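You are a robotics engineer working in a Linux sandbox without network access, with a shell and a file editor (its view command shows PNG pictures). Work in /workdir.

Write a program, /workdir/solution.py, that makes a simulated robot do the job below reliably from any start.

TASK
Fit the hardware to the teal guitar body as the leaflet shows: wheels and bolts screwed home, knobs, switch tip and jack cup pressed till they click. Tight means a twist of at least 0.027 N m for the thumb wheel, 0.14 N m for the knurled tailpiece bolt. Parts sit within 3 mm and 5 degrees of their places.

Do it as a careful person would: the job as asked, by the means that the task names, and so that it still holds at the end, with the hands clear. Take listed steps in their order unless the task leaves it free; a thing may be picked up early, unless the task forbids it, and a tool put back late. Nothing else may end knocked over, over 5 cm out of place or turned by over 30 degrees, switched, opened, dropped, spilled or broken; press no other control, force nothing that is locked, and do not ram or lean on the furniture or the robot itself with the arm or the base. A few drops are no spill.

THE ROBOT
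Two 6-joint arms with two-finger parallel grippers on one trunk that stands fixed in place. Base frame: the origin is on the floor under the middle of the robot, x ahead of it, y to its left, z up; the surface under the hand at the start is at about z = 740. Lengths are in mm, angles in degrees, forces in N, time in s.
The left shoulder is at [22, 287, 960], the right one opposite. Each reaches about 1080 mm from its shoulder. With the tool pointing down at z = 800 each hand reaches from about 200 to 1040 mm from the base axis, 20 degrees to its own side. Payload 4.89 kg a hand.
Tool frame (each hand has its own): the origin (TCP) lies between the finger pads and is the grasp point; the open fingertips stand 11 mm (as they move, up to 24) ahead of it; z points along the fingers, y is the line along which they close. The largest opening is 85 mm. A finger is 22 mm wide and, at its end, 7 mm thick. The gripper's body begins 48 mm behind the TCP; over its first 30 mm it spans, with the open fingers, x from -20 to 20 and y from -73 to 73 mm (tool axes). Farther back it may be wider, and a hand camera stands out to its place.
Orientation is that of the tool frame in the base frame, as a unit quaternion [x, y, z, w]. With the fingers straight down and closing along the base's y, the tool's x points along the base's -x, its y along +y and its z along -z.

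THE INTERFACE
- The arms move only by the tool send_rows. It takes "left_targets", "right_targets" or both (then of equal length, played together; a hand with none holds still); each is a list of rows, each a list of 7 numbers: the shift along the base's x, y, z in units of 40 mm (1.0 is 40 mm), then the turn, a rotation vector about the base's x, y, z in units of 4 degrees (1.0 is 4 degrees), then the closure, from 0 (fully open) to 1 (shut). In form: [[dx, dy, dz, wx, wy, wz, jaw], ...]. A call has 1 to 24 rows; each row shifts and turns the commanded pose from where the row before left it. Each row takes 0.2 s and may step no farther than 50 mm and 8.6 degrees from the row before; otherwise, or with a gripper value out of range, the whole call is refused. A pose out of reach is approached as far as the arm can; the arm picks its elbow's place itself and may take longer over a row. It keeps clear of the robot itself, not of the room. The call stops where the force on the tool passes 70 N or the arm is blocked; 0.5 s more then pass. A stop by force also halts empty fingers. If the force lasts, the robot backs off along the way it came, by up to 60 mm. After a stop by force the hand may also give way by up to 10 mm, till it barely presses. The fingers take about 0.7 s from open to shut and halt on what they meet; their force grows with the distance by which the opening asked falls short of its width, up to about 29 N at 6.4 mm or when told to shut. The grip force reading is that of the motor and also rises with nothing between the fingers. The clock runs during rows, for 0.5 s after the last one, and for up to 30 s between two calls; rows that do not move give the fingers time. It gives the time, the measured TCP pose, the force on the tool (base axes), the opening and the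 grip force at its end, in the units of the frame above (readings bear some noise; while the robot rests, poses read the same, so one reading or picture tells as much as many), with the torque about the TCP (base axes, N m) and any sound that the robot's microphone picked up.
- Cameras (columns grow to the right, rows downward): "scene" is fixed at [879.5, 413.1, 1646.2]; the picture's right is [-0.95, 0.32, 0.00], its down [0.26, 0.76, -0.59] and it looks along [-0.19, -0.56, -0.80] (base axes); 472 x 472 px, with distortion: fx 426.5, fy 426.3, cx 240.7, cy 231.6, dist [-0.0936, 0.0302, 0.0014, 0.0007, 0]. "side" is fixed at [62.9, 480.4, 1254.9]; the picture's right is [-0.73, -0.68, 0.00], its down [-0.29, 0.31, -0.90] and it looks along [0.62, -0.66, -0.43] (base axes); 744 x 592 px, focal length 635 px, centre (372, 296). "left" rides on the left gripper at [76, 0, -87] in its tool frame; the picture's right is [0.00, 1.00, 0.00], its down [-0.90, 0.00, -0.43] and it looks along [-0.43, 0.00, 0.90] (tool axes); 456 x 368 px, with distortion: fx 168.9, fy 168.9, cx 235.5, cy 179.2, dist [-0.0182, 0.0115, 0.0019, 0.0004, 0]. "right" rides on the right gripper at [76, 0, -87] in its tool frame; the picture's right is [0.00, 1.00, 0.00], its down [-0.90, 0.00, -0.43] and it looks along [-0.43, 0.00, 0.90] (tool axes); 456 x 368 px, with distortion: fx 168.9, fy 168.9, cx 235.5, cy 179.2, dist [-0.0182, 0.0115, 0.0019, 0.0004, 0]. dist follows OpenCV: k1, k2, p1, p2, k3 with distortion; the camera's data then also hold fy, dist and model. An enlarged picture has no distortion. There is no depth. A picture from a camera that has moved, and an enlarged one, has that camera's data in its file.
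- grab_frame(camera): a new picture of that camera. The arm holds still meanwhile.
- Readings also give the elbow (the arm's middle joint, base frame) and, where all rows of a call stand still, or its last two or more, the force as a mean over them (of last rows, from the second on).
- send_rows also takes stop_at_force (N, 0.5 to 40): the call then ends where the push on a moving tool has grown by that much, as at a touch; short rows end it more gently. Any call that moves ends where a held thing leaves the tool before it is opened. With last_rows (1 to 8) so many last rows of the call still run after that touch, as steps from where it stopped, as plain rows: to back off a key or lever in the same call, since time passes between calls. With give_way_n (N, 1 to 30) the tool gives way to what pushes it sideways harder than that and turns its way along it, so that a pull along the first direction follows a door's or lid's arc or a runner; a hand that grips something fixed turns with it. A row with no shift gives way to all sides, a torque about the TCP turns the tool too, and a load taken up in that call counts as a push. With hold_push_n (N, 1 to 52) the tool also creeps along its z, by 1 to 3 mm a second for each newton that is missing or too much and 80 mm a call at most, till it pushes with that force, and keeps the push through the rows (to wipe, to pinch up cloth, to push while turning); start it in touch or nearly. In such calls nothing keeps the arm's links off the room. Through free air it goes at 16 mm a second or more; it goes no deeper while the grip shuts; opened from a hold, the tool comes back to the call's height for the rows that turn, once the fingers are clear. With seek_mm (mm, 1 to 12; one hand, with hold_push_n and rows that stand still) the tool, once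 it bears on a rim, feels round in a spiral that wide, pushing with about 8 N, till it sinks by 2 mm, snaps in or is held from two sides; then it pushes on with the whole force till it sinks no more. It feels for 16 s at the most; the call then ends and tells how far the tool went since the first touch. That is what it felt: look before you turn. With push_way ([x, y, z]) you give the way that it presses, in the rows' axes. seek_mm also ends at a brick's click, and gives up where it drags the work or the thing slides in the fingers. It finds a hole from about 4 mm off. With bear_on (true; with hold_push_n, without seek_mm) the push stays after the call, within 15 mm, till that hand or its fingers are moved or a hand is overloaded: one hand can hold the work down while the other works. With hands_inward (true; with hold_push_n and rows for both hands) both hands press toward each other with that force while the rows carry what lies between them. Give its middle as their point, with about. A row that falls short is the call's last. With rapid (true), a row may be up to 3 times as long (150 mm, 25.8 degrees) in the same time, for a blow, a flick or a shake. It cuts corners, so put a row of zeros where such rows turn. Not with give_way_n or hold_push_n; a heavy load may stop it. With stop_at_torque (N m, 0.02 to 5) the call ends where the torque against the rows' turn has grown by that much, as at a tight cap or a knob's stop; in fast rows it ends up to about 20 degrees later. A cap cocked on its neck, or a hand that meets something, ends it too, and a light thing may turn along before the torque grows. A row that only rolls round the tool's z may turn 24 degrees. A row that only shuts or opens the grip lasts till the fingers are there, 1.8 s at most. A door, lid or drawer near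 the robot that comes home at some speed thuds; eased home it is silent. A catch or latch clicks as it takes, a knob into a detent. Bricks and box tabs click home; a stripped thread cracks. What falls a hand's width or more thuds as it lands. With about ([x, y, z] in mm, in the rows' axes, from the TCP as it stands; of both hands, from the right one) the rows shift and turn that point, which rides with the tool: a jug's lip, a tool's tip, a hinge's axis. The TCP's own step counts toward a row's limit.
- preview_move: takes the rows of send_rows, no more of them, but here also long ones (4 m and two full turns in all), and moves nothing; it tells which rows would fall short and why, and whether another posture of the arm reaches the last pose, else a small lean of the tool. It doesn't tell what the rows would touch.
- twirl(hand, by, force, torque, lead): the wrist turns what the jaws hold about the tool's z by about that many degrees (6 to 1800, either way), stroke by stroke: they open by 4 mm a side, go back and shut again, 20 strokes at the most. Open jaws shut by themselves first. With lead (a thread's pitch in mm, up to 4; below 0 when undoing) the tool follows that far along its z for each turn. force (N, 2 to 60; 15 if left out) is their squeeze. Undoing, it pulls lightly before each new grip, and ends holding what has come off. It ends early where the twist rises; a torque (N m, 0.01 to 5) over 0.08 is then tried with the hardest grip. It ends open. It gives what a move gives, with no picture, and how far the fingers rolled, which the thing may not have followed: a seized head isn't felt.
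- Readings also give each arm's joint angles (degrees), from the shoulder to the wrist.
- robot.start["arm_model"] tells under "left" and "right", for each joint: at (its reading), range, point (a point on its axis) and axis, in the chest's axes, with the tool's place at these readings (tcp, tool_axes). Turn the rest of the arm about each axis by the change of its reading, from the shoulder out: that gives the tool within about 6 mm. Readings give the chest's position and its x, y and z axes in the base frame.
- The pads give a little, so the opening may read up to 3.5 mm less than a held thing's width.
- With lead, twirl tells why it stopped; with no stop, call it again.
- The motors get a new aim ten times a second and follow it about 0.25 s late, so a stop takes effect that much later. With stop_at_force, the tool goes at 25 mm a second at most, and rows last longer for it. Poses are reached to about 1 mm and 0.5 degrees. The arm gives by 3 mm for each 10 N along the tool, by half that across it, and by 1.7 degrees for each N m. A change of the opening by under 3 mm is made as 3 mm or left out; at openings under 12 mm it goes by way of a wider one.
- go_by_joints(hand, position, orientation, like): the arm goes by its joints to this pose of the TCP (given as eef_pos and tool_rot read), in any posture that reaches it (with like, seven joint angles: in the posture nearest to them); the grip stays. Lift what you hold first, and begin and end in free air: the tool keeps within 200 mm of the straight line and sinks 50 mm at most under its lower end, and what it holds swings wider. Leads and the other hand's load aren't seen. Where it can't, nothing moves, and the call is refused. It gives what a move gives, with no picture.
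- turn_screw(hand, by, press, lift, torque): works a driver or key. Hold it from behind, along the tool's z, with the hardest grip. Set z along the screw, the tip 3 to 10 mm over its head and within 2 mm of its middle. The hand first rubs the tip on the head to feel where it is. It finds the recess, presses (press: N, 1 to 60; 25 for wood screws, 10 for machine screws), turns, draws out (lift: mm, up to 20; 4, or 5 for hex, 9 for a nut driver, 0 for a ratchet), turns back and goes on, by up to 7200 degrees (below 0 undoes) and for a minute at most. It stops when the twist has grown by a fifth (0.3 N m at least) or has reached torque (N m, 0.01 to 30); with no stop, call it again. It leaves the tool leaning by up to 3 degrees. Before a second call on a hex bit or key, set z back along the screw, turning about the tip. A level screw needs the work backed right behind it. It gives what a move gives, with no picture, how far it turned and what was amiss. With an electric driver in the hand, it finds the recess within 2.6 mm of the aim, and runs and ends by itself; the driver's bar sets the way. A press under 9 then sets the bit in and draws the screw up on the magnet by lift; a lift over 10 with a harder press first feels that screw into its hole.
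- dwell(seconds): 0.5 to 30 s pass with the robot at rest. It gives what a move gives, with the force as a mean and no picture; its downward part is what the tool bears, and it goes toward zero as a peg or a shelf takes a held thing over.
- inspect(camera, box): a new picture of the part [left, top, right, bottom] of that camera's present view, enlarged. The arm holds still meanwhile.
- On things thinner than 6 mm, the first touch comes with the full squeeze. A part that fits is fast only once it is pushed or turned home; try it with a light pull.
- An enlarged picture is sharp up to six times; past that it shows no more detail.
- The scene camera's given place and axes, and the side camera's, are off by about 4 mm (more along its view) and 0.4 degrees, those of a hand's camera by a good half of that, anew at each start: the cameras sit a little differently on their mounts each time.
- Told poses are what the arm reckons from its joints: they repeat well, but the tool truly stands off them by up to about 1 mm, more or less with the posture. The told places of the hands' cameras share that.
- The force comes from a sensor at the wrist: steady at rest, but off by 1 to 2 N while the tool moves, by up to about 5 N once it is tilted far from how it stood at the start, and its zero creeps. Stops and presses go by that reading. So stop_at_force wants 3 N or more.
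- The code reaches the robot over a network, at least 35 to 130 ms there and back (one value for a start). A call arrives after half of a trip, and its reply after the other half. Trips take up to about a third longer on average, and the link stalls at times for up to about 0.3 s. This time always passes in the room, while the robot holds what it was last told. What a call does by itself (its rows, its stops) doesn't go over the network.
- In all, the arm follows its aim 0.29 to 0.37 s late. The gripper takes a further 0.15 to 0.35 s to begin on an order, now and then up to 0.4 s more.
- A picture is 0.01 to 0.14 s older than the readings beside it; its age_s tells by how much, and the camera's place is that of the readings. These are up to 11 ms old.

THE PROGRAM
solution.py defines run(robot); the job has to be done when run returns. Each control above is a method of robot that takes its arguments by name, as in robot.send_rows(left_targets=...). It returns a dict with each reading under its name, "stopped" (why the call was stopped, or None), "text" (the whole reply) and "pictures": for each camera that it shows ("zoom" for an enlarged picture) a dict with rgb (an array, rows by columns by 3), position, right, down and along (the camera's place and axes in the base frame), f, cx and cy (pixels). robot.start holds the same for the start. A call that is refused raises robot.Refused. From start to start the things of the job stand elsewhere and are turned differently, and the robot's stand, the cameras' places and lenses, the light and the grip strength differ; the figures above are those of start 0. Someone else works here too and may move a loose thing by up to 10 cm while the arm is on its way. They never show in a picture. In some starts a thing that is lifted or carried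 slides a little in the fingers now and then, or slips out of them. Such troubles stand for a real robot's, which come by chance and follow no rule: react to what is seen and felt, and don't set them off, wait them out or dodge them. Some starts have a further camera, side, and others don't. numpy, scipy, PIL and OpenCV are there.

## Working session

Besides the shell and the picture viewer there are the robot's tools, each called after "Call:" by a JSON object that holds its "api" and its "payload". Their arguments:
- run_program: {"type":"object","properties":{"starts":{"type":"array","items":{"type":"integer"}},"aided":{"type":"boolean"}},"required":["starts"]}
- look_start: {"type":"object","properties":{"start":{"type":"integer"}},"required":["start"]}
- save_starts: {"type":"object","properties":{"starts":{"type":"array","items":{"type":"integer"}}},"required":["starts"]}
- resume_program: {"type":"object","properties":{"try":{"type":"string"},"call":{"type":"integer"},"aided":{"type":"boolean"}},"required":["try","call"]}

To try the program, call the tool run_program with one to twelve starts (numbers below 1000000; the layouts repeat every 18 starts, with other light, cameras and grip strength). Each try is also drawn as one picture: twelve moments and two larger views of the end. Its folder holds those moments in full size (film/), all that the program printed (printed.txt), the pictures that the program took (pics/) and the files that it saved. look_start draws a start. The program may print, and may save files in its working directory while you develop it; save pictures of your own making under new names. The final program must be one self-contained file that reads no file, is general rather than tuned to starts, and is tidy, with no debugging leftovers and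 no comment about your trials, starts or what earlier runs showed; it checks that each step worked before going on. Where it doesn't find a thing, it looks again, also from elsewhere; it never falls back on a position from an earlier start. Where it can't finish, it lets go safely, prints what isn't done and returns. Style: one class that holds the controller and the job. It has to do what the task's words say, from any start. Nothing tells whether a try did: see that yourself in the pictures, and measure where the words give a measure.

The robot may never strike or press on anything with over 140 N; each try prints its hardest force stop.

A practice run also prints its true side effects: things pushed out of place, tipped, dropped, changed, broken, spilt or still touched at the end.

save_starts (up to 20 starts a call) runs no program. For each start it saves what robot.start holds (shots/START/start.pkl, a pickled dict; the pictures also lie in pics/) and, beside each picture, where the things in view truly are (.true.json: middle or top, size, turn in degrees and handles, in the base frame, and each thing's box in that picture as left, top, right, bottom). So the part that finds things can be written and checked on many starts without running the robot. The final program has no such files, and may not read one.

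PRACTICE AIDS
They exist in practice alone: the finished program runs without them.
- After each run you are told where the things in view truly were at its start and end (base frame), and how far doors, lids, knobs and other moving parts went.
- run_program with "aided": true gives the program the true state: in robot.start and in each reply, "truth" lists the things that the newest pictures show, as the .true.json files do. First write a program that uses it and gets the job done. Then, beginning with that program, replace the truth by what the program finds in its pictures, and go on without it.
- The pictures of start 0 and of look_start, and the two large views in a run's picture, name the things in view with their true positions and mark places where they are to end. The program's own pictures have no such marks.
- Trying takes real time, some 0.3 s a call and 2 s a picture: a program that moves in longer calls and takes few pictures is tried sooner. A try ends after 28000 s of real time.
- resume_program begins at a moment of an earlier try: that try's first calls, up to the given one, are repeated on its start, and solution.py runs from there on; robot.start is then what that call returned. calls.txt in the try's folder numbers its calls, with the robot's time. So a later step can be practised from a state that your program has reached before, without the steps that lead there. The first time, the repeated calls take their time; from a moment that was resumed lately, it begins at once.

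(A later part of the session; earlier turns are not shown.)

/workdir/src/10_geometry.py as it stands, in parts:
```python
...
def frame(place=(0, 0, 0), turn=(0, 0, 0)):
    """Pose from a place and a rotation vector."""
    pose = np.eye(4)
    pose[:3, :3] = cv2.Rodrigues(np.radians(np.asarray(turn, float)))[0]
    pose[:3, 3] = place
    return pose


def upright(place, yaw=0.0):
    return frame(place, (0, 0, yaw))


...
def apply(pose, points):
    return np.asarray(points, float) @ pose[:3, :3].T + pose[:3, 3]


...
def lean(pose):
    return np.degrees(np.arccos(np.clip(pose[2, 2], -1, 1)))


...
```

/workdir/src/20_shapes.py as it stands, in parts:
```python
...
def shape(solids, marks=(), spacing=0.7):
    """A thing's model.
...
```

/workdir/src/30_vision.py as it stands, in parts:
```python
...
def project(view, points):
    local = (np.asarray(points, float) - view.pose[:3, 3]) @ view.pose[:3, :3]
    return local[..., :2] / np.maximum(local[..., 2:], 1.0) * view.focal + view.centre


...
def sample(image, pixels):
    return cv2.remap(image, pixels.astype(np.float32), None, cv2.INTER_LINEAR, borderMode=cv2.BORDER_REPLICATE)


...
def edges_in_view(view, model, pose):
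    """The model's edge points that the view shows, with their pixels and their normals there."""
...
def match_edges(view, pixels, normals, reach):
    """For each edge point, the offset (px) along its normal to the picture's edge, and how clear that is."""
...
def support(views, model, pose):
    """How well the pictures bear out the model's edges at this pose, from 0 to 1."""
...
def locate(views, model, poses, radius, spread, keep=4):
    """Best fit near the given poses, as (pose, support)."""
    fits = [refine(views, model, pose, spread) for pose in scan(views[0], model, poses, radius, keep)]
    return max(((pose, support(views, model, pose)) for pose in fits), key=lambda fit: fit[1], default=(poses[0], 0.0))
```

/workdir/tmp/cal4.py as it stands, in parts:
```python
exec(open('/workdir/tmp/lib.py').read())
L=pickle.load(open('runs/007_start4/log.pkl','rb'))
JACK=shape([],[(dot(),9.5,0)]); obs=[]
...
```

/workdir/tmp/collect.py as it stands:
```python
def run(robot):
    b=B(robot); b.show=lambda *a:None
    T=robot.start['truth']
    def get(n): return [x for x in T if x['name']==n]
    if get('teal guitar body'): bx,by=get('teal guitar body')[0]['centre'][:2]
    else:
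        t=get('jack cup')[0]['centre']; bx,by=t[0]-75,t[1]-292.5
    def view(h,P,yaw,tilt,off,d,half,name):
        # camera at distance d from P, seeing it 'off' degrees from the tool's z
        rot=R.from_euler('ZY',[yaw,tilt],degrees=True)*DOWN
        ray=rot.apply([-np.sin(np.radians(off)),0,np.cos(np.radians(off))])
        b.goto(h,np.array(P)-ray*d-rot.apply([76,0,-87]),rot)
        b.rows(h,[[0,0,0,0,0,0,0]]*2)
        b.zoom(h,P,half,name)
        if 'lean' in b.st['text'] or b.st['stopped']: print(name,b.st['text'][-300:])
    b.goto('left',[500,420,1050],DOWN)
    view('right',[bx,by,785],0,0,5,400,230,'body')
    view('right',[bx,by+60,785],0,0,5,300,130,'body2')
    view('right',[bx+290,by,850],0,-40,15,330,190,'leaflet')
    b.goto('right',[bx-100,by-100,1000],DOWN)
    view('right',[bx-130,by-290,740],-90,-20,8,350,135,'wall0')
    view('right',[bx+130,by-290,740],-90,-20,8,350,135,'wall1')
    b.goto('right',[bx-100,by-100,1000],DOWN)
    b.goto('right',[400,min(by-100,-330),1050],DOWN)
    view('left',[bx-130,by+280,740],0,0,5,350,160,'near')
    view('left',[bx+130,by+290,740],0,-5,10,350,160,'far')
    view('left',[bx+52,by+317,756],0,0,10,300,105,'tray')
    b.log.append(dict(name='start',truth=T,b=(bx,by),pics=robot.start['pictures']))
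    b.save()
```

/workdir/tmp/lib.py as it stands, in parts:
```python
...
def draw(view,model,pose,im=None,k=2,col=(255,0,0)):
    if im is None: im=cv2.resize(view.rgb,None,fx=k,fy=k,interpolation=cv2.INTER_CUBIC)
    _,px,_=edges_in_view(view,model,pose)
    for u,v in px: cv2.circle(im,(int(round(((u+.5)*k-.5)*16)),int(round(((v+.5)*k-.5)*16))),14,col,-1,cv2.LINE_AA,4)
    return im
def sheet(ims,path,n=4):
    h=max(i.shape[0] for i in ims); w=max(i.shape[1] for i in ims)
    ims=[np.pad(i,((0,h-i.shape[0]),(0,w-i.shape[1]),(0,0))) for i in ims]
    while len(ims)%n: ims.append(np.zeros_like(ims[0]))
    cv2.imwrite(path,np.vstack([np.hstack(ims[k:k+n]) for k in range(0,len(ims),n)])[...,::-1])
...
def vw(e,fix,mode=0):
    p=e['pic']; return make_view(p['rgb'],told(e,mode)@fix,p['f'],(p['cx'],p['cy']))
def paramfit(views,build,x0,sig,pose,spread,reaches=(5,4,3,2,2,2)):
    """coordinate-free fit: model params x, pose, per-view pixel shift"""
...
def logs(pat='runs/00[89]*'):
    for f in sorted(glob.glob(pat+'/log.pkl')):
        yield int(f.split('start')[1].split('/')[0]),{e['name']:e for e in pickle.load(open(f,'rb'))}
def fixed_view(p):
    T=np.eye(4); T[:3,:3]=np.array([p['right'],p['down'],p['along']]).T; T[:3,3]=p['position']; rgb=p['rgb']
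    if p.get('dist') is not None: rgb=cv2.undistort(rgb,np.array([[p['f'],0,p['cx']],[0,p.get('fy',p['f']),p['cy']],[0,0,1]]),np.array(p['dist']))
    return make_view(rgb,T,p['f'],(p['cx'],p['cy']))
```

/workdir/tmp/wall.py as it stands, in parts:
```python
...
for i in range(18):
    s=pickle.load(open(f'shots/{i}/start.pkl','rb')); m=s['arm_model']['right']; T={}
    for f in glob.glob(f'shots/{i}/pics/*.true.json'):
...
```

View /workdir/tmp/a.png

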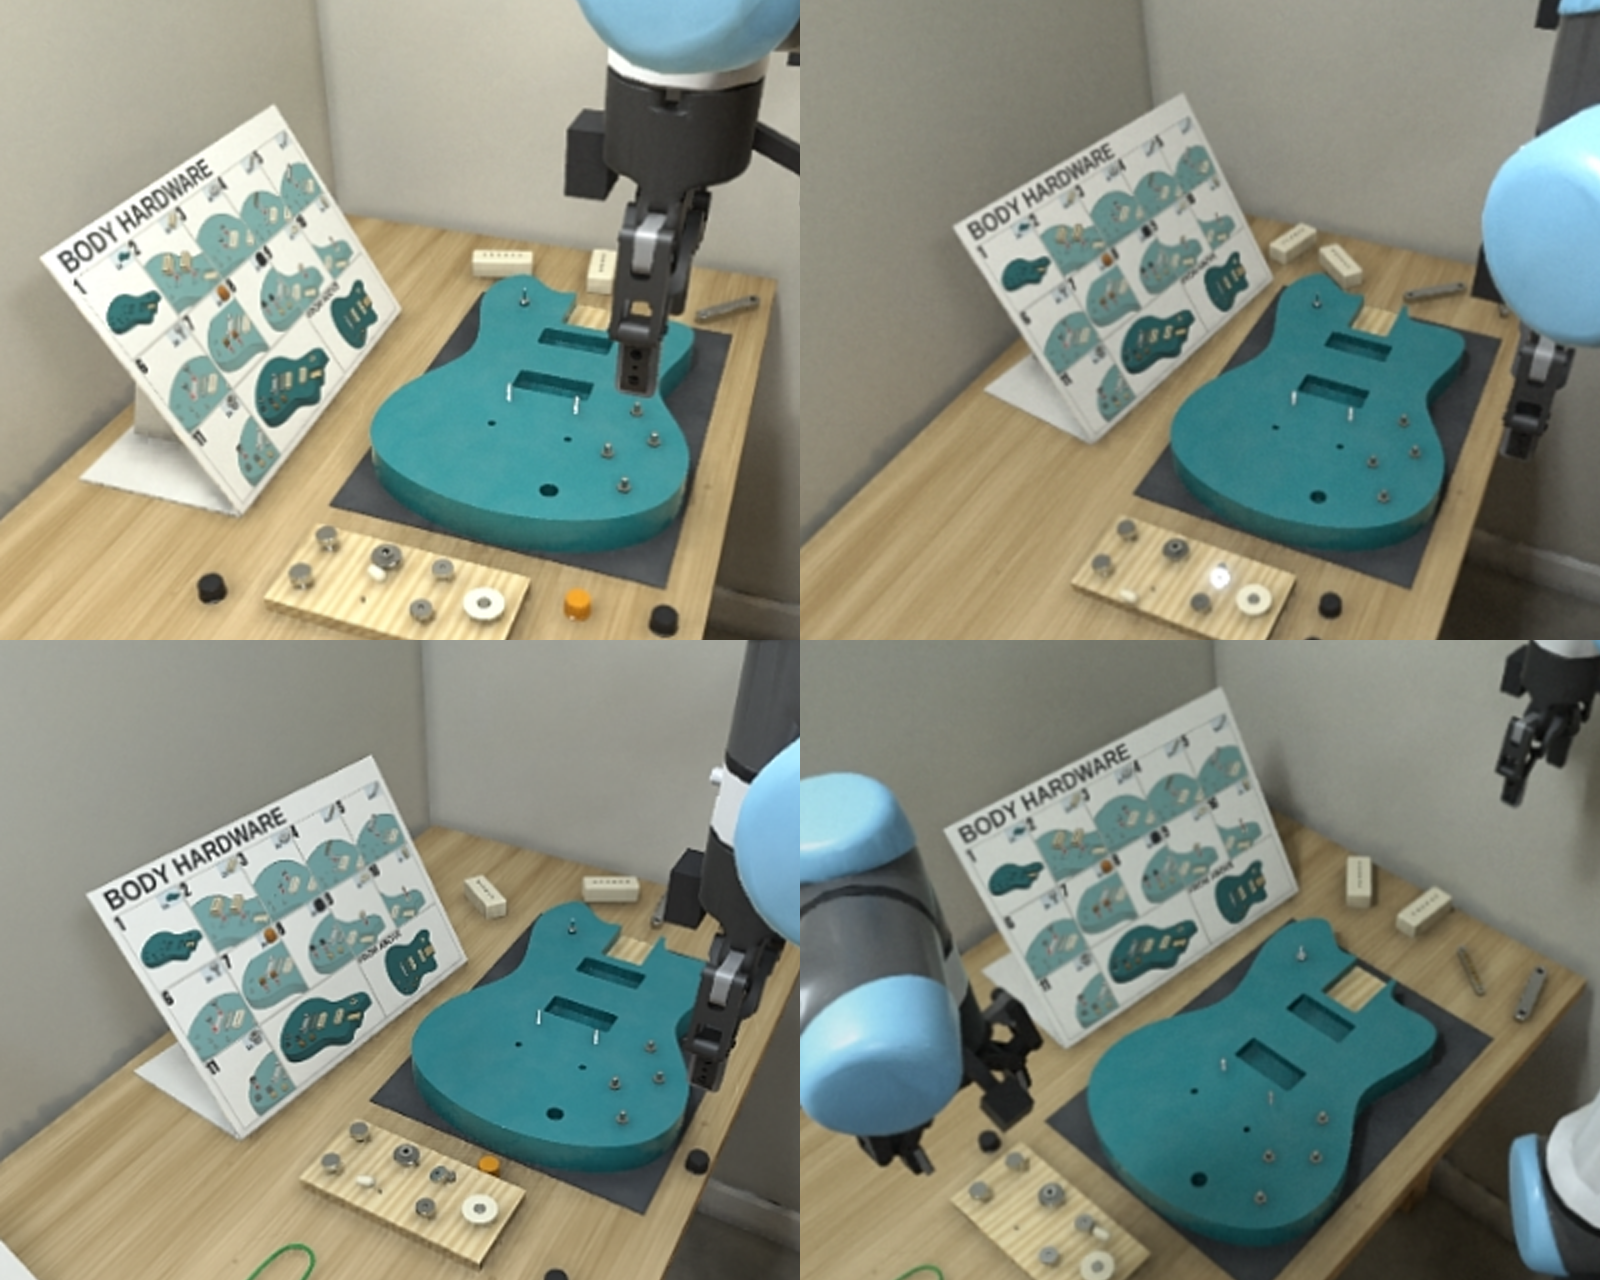

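View /workdir/tmp/b.png

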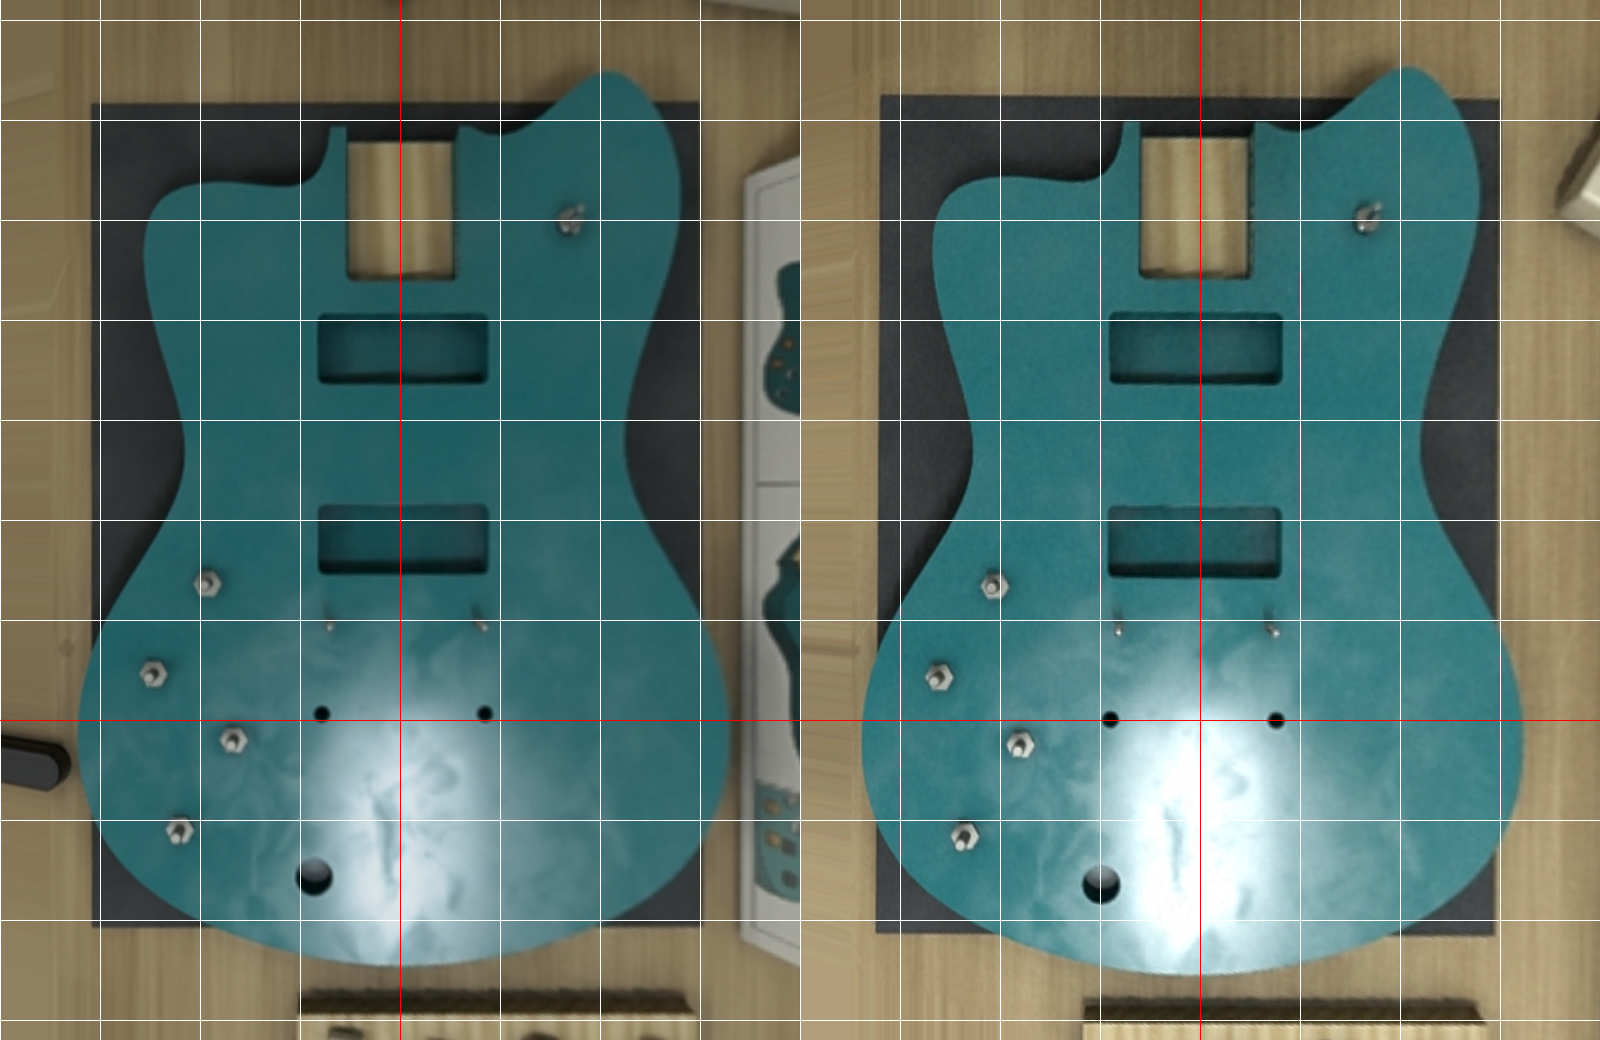

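```bash
cd /workdir; cat > tmp/s4.py <<'EOF'
exec(open('/workdir/tmp/lib.py').read())
P={19:([(241,513),(402,311),(274,104),(40,256),(80,478)],(0,0)),24:([(1094,443),(1277,288),(1183,93),(951,223),(985,389)],(800,0)),
29:([(243,1136),(468,961),(372,755),(86,893),(134,1071)],(0,640)),33:([(1064,1047),(1299,890),(1222,687),(943,828),(983,970)],(800,640))}
for s,L in logs():
    bx,by=L['start']['b']
    if s in P:
        v=fixed_view(L['start']['pics']['scene']); px=(np.array(P[s][0])-P[s][1]+(0,60))/2-.25
        def res(x):
            w,d,h,b=x[3:]; return (project(v,apply(upright([x[0],x[1],740],x[2]),[(0,w,0),(0,-w,0),(d,-w,h),(d,w,h),(b,w,0)]))-px).ravel()
        r=least_squares(res,[bx+220,by,0,180,100,220,130]); print(s,r.x-[bx,by,0,0,0,0,0],np.abs(r.fun).max())
    if s==25:
        v=vw(L['body'],np.eye(4))
        g=np.stack(np.meshgrid(np.arange(-200,200,.5)+bx,np.arange(-360,160,.5)+by+98.7,[785.]),-1)[:,:,0]
        lab=sample(v.lab,project(v,g)); m=((lab[...,1]<-6)&(lab[...,2]<5)).astype(np.uint8); m[640:965,300:520]=1; m[126:290,325:460]=1
        c=max(cv2.findContours(m,cv2.RETR_EXTERNAL,cv2.CHAIN_APPROX_NONE)[0],key=cv2.contourArea); c=cv2.approxPolyDP(c,5,True)[:,0]
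        print([tuple(map(int,p)) for p in np.round((c-[393,720])/2/1.008)])
# table end: profile
for s,L in logs():
    bx,by=L['start']['b']; v=vw(L['wall1'],np.eye(4)); ys=np.arange(-260,-480,-2.)
    g=np.stack(np.meshgrid(np.arange(40,220,4)+bx,ys+by,[740.]),-1)[:,:,0]
    p=np.median(sample(v.lab,project(v,g)),axis=1); d=norm(np.diff(p[:,1:],axis=0),axis=1); k=d.argmax()
    print(s,ys[k]-1,p[k-8],p[k+8],p[0])
EOF
python tmp/s4.py
```

```text
19 [244.23  45.93   1.28 213.5  154.15 263.3  190.93] 0.9708442248478946
24 [215.33 -12.03 -10.7  202.34 155.34 263.83 193.26] 1.419638395829736
[(116, -320), (99, -322), (54, -294), (37, -298), (29, -295), (-25, -295), (-32, -298), (-40, -278), (-50, -269), (-102, -270), (-117, -265), (-125, -258), (-130, -241), (-129, -218), (-113, -154), (-110, -129), (-121, -98), (-156, -39), (-164, -5), (-164, 22), (-156, 55), (-146, 72), (-129, 88), (-103, 105), (-62, 118), (-25, 125), (62, 121), (63, 118), (119, 97), (148, 69), (163, 26), (162, -12), (149, -54), (122, -103), (114, -130), (116, -155), (141, -239), (144, -267), (134, -302)]
29 [227.54 138.83  -7.45 208.57 151.53 258.68 189.45] 1.2747645271495571
33 [222.04 -67.99  -5.34 211.21 149.58 262.4  187.34] 0.2924592605918406
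18 -403.0 [54.46  1.72 25.1 ] [52.58 -2.45  8.68] [66.13  0.29 28.7 ]
19 -407.0 [45.82  2.34 21.4 ] [43.92 -1.09  6.39] [57.33  1.01 24.28]
20 -407.0 [33.93  1.57 16.25] [34.05 -0.88  4.88] [42.83  1.52 18.51]
21 -405.0 [38.53  4.07 19.9 ] [37.71  0.58  7.59] [51.    4.01 24.41]
22 -407.0 [46.45  2.89 19.14] [45.66 -0.41  4.82] [62.36  2.03 23.95]
23 -403.0 [37.95  2.61 19.21] [36.18 -0.49  6.54] [47.95  3.19 22.31]
24 -405.0 [42.12  2.71 18.57] [39.36 -0.38  5.71] [50.22  2.87 21.85]
25 -405.0 [37.11  1.54 17.23] [36.74 -1.26  4.72] [50.19  1.79 21.12]
26 -403.0 [39.21 -0.29 15.77] [37.05 -2.3   2.03] [48.44 -0.92 16.41]
27 -403.0 [54.08  3.24 24.99] [51.73 -0.78  9.93] [62.04  2.05 24.76]
28 -401.0 [46.45 -0.63 18.97] [48.16 -3.17  5.41] [57.92 -1.7  22.  ]
29 -409.0 [47.13  1.91 19.  ] [47.13 -1.2   3.39] [59.69  1.   22.01]
30 -409.0 [42.34  5.14 21.65] [40.05  1.23  7.66] [52.55  4.56 24.87]
31 -407.0 [43.32  2.16 19.55] [47.96 -1.01  6.69] [49.23  1.97 20.5 ]
32 -405.0 [35.28  3.61 16.36] [32.31  0.68  5.73] [41.1   3.57 18.54]
33 -405.0 [38.23  3.36 17.43] [34.77  0.3   6.49] [46.21  4.21 21.86]
34 -399.0 [46.05  3.66 20.95] [46.29  0.14  6.38] [53.84  2.69 22.59]
35 -411.0 [39.61  2.48 17.21] [37.   -0.4   3.52] [49.41  2.69 19.91]
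```

```bash
cd /workdir; cat > tmp/s5.py <<'EOF'
exec(open('/workdir/tmp/lib.py').read())
s=pickle.load(open('shots/0/start.pkl','rb'))
print({k:v for k,v in s.items() if k not in('pictures','arm_model','text')})
for h in('left','right'):
    p=s['pictures'][h]; print({k:v for k,v in p.items() if k!='rgb'}); print(s['arm_model'][h])
L=pickle.load(open('runs/007_start4/log.pkl','rb'))
JACK=shape([],[(dot(),9.5,0)]); obs=[]
for e in L[:6]:
    v=vw(e,np.eye(4)); pose,s=locate([v],JACK,[frame(e['aim'])],8,[5,5,3,0,0,0])
    loc,px,n=edges_in_view(v,JACK,pose); o,c=match_edges(v,px,n,2); obs.append((v,v.pose.copy(),loc,px+n*o[:,None],n,c))
def res(x):
    out=[]
    for v,T,loc,q,n,c in obs:
        v.pose=T@frame(x[:3],x[3:6]); out.append(((project(v,loc+x[6:9])-q)*n).sum(1)*c)
    return np.r_[np.concatenate(out),x[:3]/2,x[3:6]/.2]
s=least_squares(res,np.r_[np.zeros(6),L[0]['aim']],loss='soft_l1'); print(s.x); fix=frame(s.x[:3],s.x[3:6])
vs=[vw(L[i],fix) for i in (9,10,11)]
build=lambda a,b,h,d:shape([(dot(),[(a,0,1),(b,h,1),(d,18,1)])],[(dot(),1.9,0)],.5)
x0=[4.45,6,15.5,3.7]
pose,s=locate(vs,build(*x0),[upright([670,22,761],y)@frame(turn=[0,84,0])@frame([0,0,-9]) for y in range(0,360,15)],6,[3,3,3,5,5,0])
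x,pose,sh=paramfit(vs,build,x0,[.3,.2,.5,.5],pose,[3,3,3,5,5,0]); m=build(*x); print(x,pose[:3,3],lean(pose),support(vs,m,pose))
ims=[]
for v in vs:
    for mm in (m,None):
        im=draw(v,m,pose,k=3) if mm else cv2.resize(v.rgb,None,fx=3,fy=3,interpolation=cv2.INTER_CUBIC); c=(project(v,apply(pose,[0,0,9]))*3).astype(int); ims.append(im[c[1]-220:c[1]+220,c[0]-220:c[0]+220])
sheet(ims[::2]+ims[1::2],'tmp/a.png',3)
EOF
python tmp/s5.py
```

```text
{'stopped': None, 'time': 0.0, 'left_eef_pos': [541.9, 143.4, 1021.2], 'left_tool_rot': [0.0, 1.0, -0.001, 0.001], 'left_force': [0.0, 0.0, 0.0], 'left_torque': [0.0, 0.0, 0.0], 'left_width': 85.2, 'left_grasp_force': 0.0, 'left_joint angles': [15.9, 8.8, 0.0, 98.6, 107.4, 90.0, 15.9], 'left_elbow': [119.9, 396.2, 1380.1], 'right_eef_pos': [591.2, -409.3, 1042.9], 'right_tool_rot': [0.0, 1.0, 0.0, 0.0], 'right_force': [0.0, 0.0, 0.0], 'right_torque': [0.0, 0.0, 0.0], 'right_width': 85.2, 'right_grasp_force': 0.1, 'right_joint angles': [-13.4, 4.7, 0.0, 99.8, 104.5, 90.0, -13.4], 'right_elbow': [96.1, -421.0, 1383.9], 'chest position': [0.0, -0.1, 960.0], 'chest axes': [[1.0, 0.0, 0.0], [0.0, 1.0, 0.0], [0.0, 0.0, 1.0]]}
{'position': array([ 465.8,  142.9, 1107.9]), 'right': array([ 0.,  1., -0.]), 'down': array([0.9 , 0.  , 0.43]), 'along': array([ 0.43, -0.  , -0.9 ]), 'f': 168.9, 'cx': 235.5, 'cy': 179.2, 'fy': 168.9, 'dist': array([-0.02,  0.01,  0.  ,  0.  ,  0.  ]), 'model': 'radial', 'age_s': 0.019}
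{'at': [15.89, 8.76, 0.0, 98.59, 107.43, 89.96, 15.85], 'range': [[-170.0, 170.0], [-95.0, 112.0], [0.0, 0.0], [2.0, 164.0], [-66.0, 273.0], [-170.0, 170.0], [-175.0, 175.0]], 'point': [[60.0, 420.0, 0.0], [22.2, 287.3, 0.0], [22.2, 287.3, 0.0], [120.4, 395.5, 420.0], [480.2, 293.1, 303.1], [445.4, 170.9, 303.1], [541.7, 143.4, 203.3]], 'axis': [[0.0, 0.0, -1.0], [0.2739, 0.9618, 0.0], [0.0, 0.0, 0.0], [0.2739, 0.9618, 0.0], [-0.2739, -0.9618, 0.0], [0.9618, -0.2739, 0.0014], [-0.0011, 0.0011, 1.0]], 'slides': [False, False, False, False, False, False, False], 'tcp': [541.9, 143.3, 61.2], 'tool_axes': [[-1.0, 0.0008, -0.0011], [0.0008, 1.0, -0.0011], [0.0011, -0.0011, -1.0]]}
{'position': array([ 515.9, -408.9, 1129.8]), 'right': array([-0.,  1., -0.]), 'down': array([0.9 , 0.  , 0.43]), 'along': array([ 0.43, -0.  , -0.9 ]), 'f': 168.9, 'cx': 235.5, 'cy': 179.2, 'fy': 168.9, 'dist': array([-0.02,  0.01,  0.  ,  0.  ,  0.  ]), 'model': 'radial', 'age_s': 0.023}
{'at': [-13.45, 4.71, 0.0, 99.82, 104.49, 90.0, -13.44], 'range': [[-170.0, 170.0], [-95.0, 112.0], [0.0, 0.0], [2.0, 164.0], [-66.0, 273.0], [-170.0, 170.0], [-175.0, 175.0]], 'point': [[60.0, -420.0, 0.0], [92.1, -285.8, 0.0], [92.1, -285.8, 0.0], [95.5, -421.3, 423.6], [464.6, -509.5, 325.2], [494.1, -386.0, 325.2], [591.3, -409.3, 225.2]], 'axis': [[0.0, 0.0, 1.0], [0.2325, 0.9726, 0.0], [0.0, 0.0, 0.0], [0.2325, 0.9726, 0.0], [-0.2325, -0.9726, 0.0], [-0.9726, 0.2325, 0.0007], [-0.0007, 0.0001, -1.0]], 'slides': [False, False, False, False, False, False, False], 'tcp': [591.2, -409.3, 83.1], 'tool_axes': [[-1.0, 0.0001, 0.0007], [0.0001, 1.0, 0.0001], [-0.0007, 0.0001, -1.0]]}
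[  1.4   -1.32  -4.34  -0.03   0.14  -0.02 665.48 -91.15 785.32]
[ 4.92  6.08 15.59  3.89] [674.11  14.82 761.07] 85.49018715441291 0.5279266691843257
```

View /workdir/tmp/a.png

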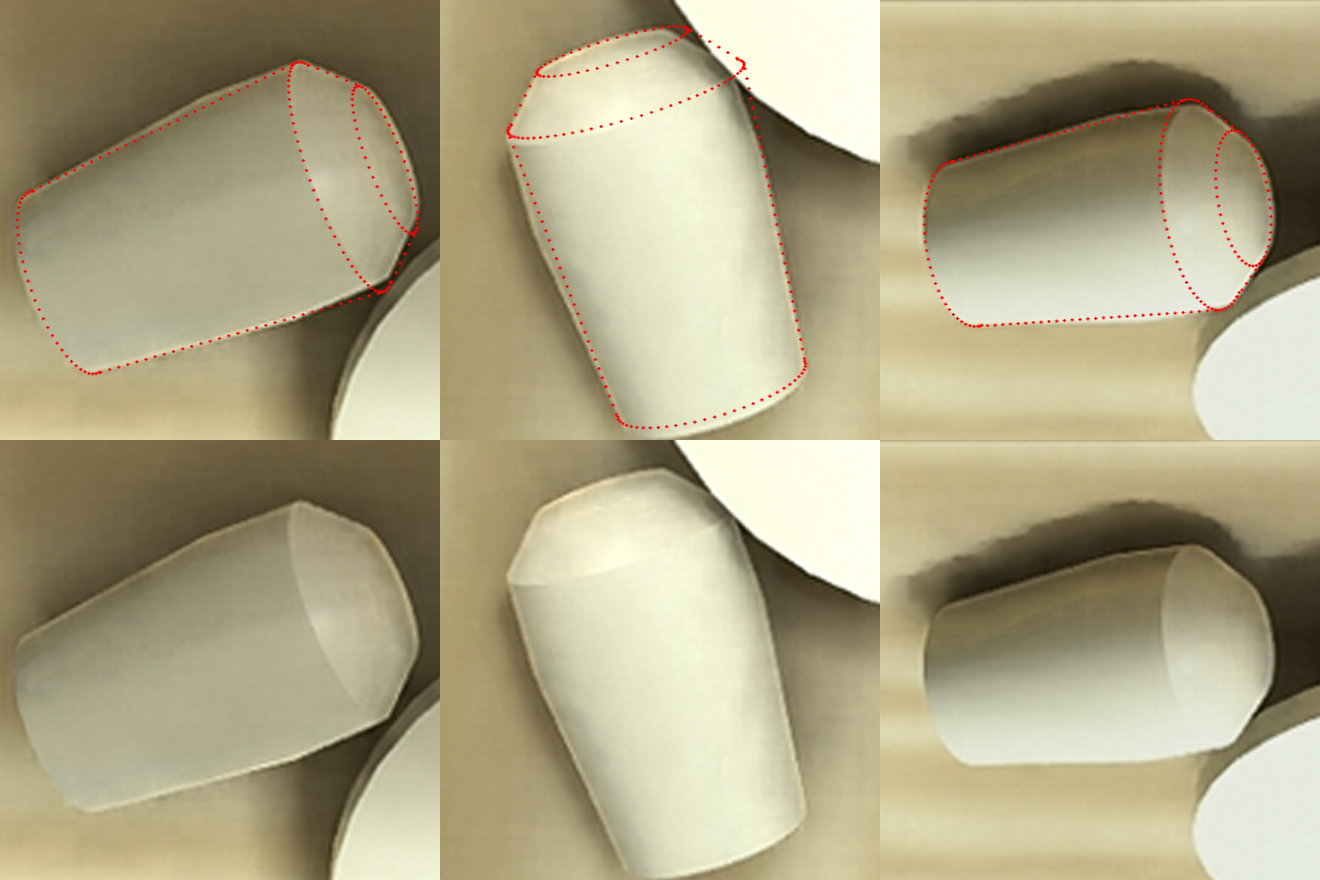

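```bash
cd /workdir; sed -i 's/^build=.*/build=lambda a,b,h,d,h0:shape([(dot(),[(a,0,1),(b,h0,0),(b,h,1),(d,18,0)])],[(dot(),1.9,0)],.5)/; s/^x0=.*/x0=[4.75,6,15.5,3.7,11]/; s/\[.3,.2,.5,.5\]/[.3,.2,.5,.5,1]/' tmp/s5.py; python tmp/s5.py | tail -1; python - <<'EOF'
import pickle,numpy as np
np.set_printoptions(precision=6)
s=pickle.load(open('/workdir/shots/0/start.pkl','rb')); print(s['pictures']['left']['down'],s['pictures']['left']['position']); print(s['text'][:1500])
L=pickle.load(open('/workdir/runs/007_start4/log.pkl','rb')); print({k:v for k,v in L[1]['pic'].items() if k!='rgb'})
EOF
```

```text
[ 4.88  5.97 15.86  3.91 10.37] [674.12  14.81 761.07] 84.41435416474744 0.6940226493078332
[9.024e-01 6.000e-04 4.310e-01] [ 465.8  142.9 1107.9]
time: 0.0
left_eef_pos: [541.9, 143.4, 1021.2]
left_tool_rot: [0.0, 1.0, -0.001, 0.001]
left_force: [0.0, 0.0, 0.0]
left_torque: [0.0, 0.0, 0.0]
left_width: 85.2
left_grasp_force: 0.0
left_joint angles: [15.9, 8.8, 0.0, 98.6, 107.4, 90.0, 15.9]
left_elbow: [119.9, 396.2, 1380.1]
right_eef_pos: [591.2, -409.3, 1042.9]
right_tool_rot: [0.0, 1.0, 0.0, 0.0]
right_force: [0.0, 0.0, 0.0]
right_torque: [0.0, 0.0, 0.0]
right_width: 85.2
right_grasp_force: 0.1
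right_joint angles: [-13.4, 4.7, 0.0, 99.8, 104.5, 90.0, -13.4]
right_elbow: [96.1, -421.0, 1383.9]
chest position: [0.0, -0.1, 960.0]
chest axes: [[1.0, 0.0, 0.0], [0.0, 1.0, 0.0], [0.0, 0.0, 1.0]]
{'position': array([ 640.7, -160.4,  916.5]), 'right': array([-9.392e-01,  3.433e-01, -5.000e-04]), 'down': array([0.3094, 0.8472, 0.4319]), 'along': array([ 0.1487,  0.4055, -0.9019]), 'f': 1012.8, 'cx': 224.9, 'cy': 136.5, 'age_s': 0.037}
```

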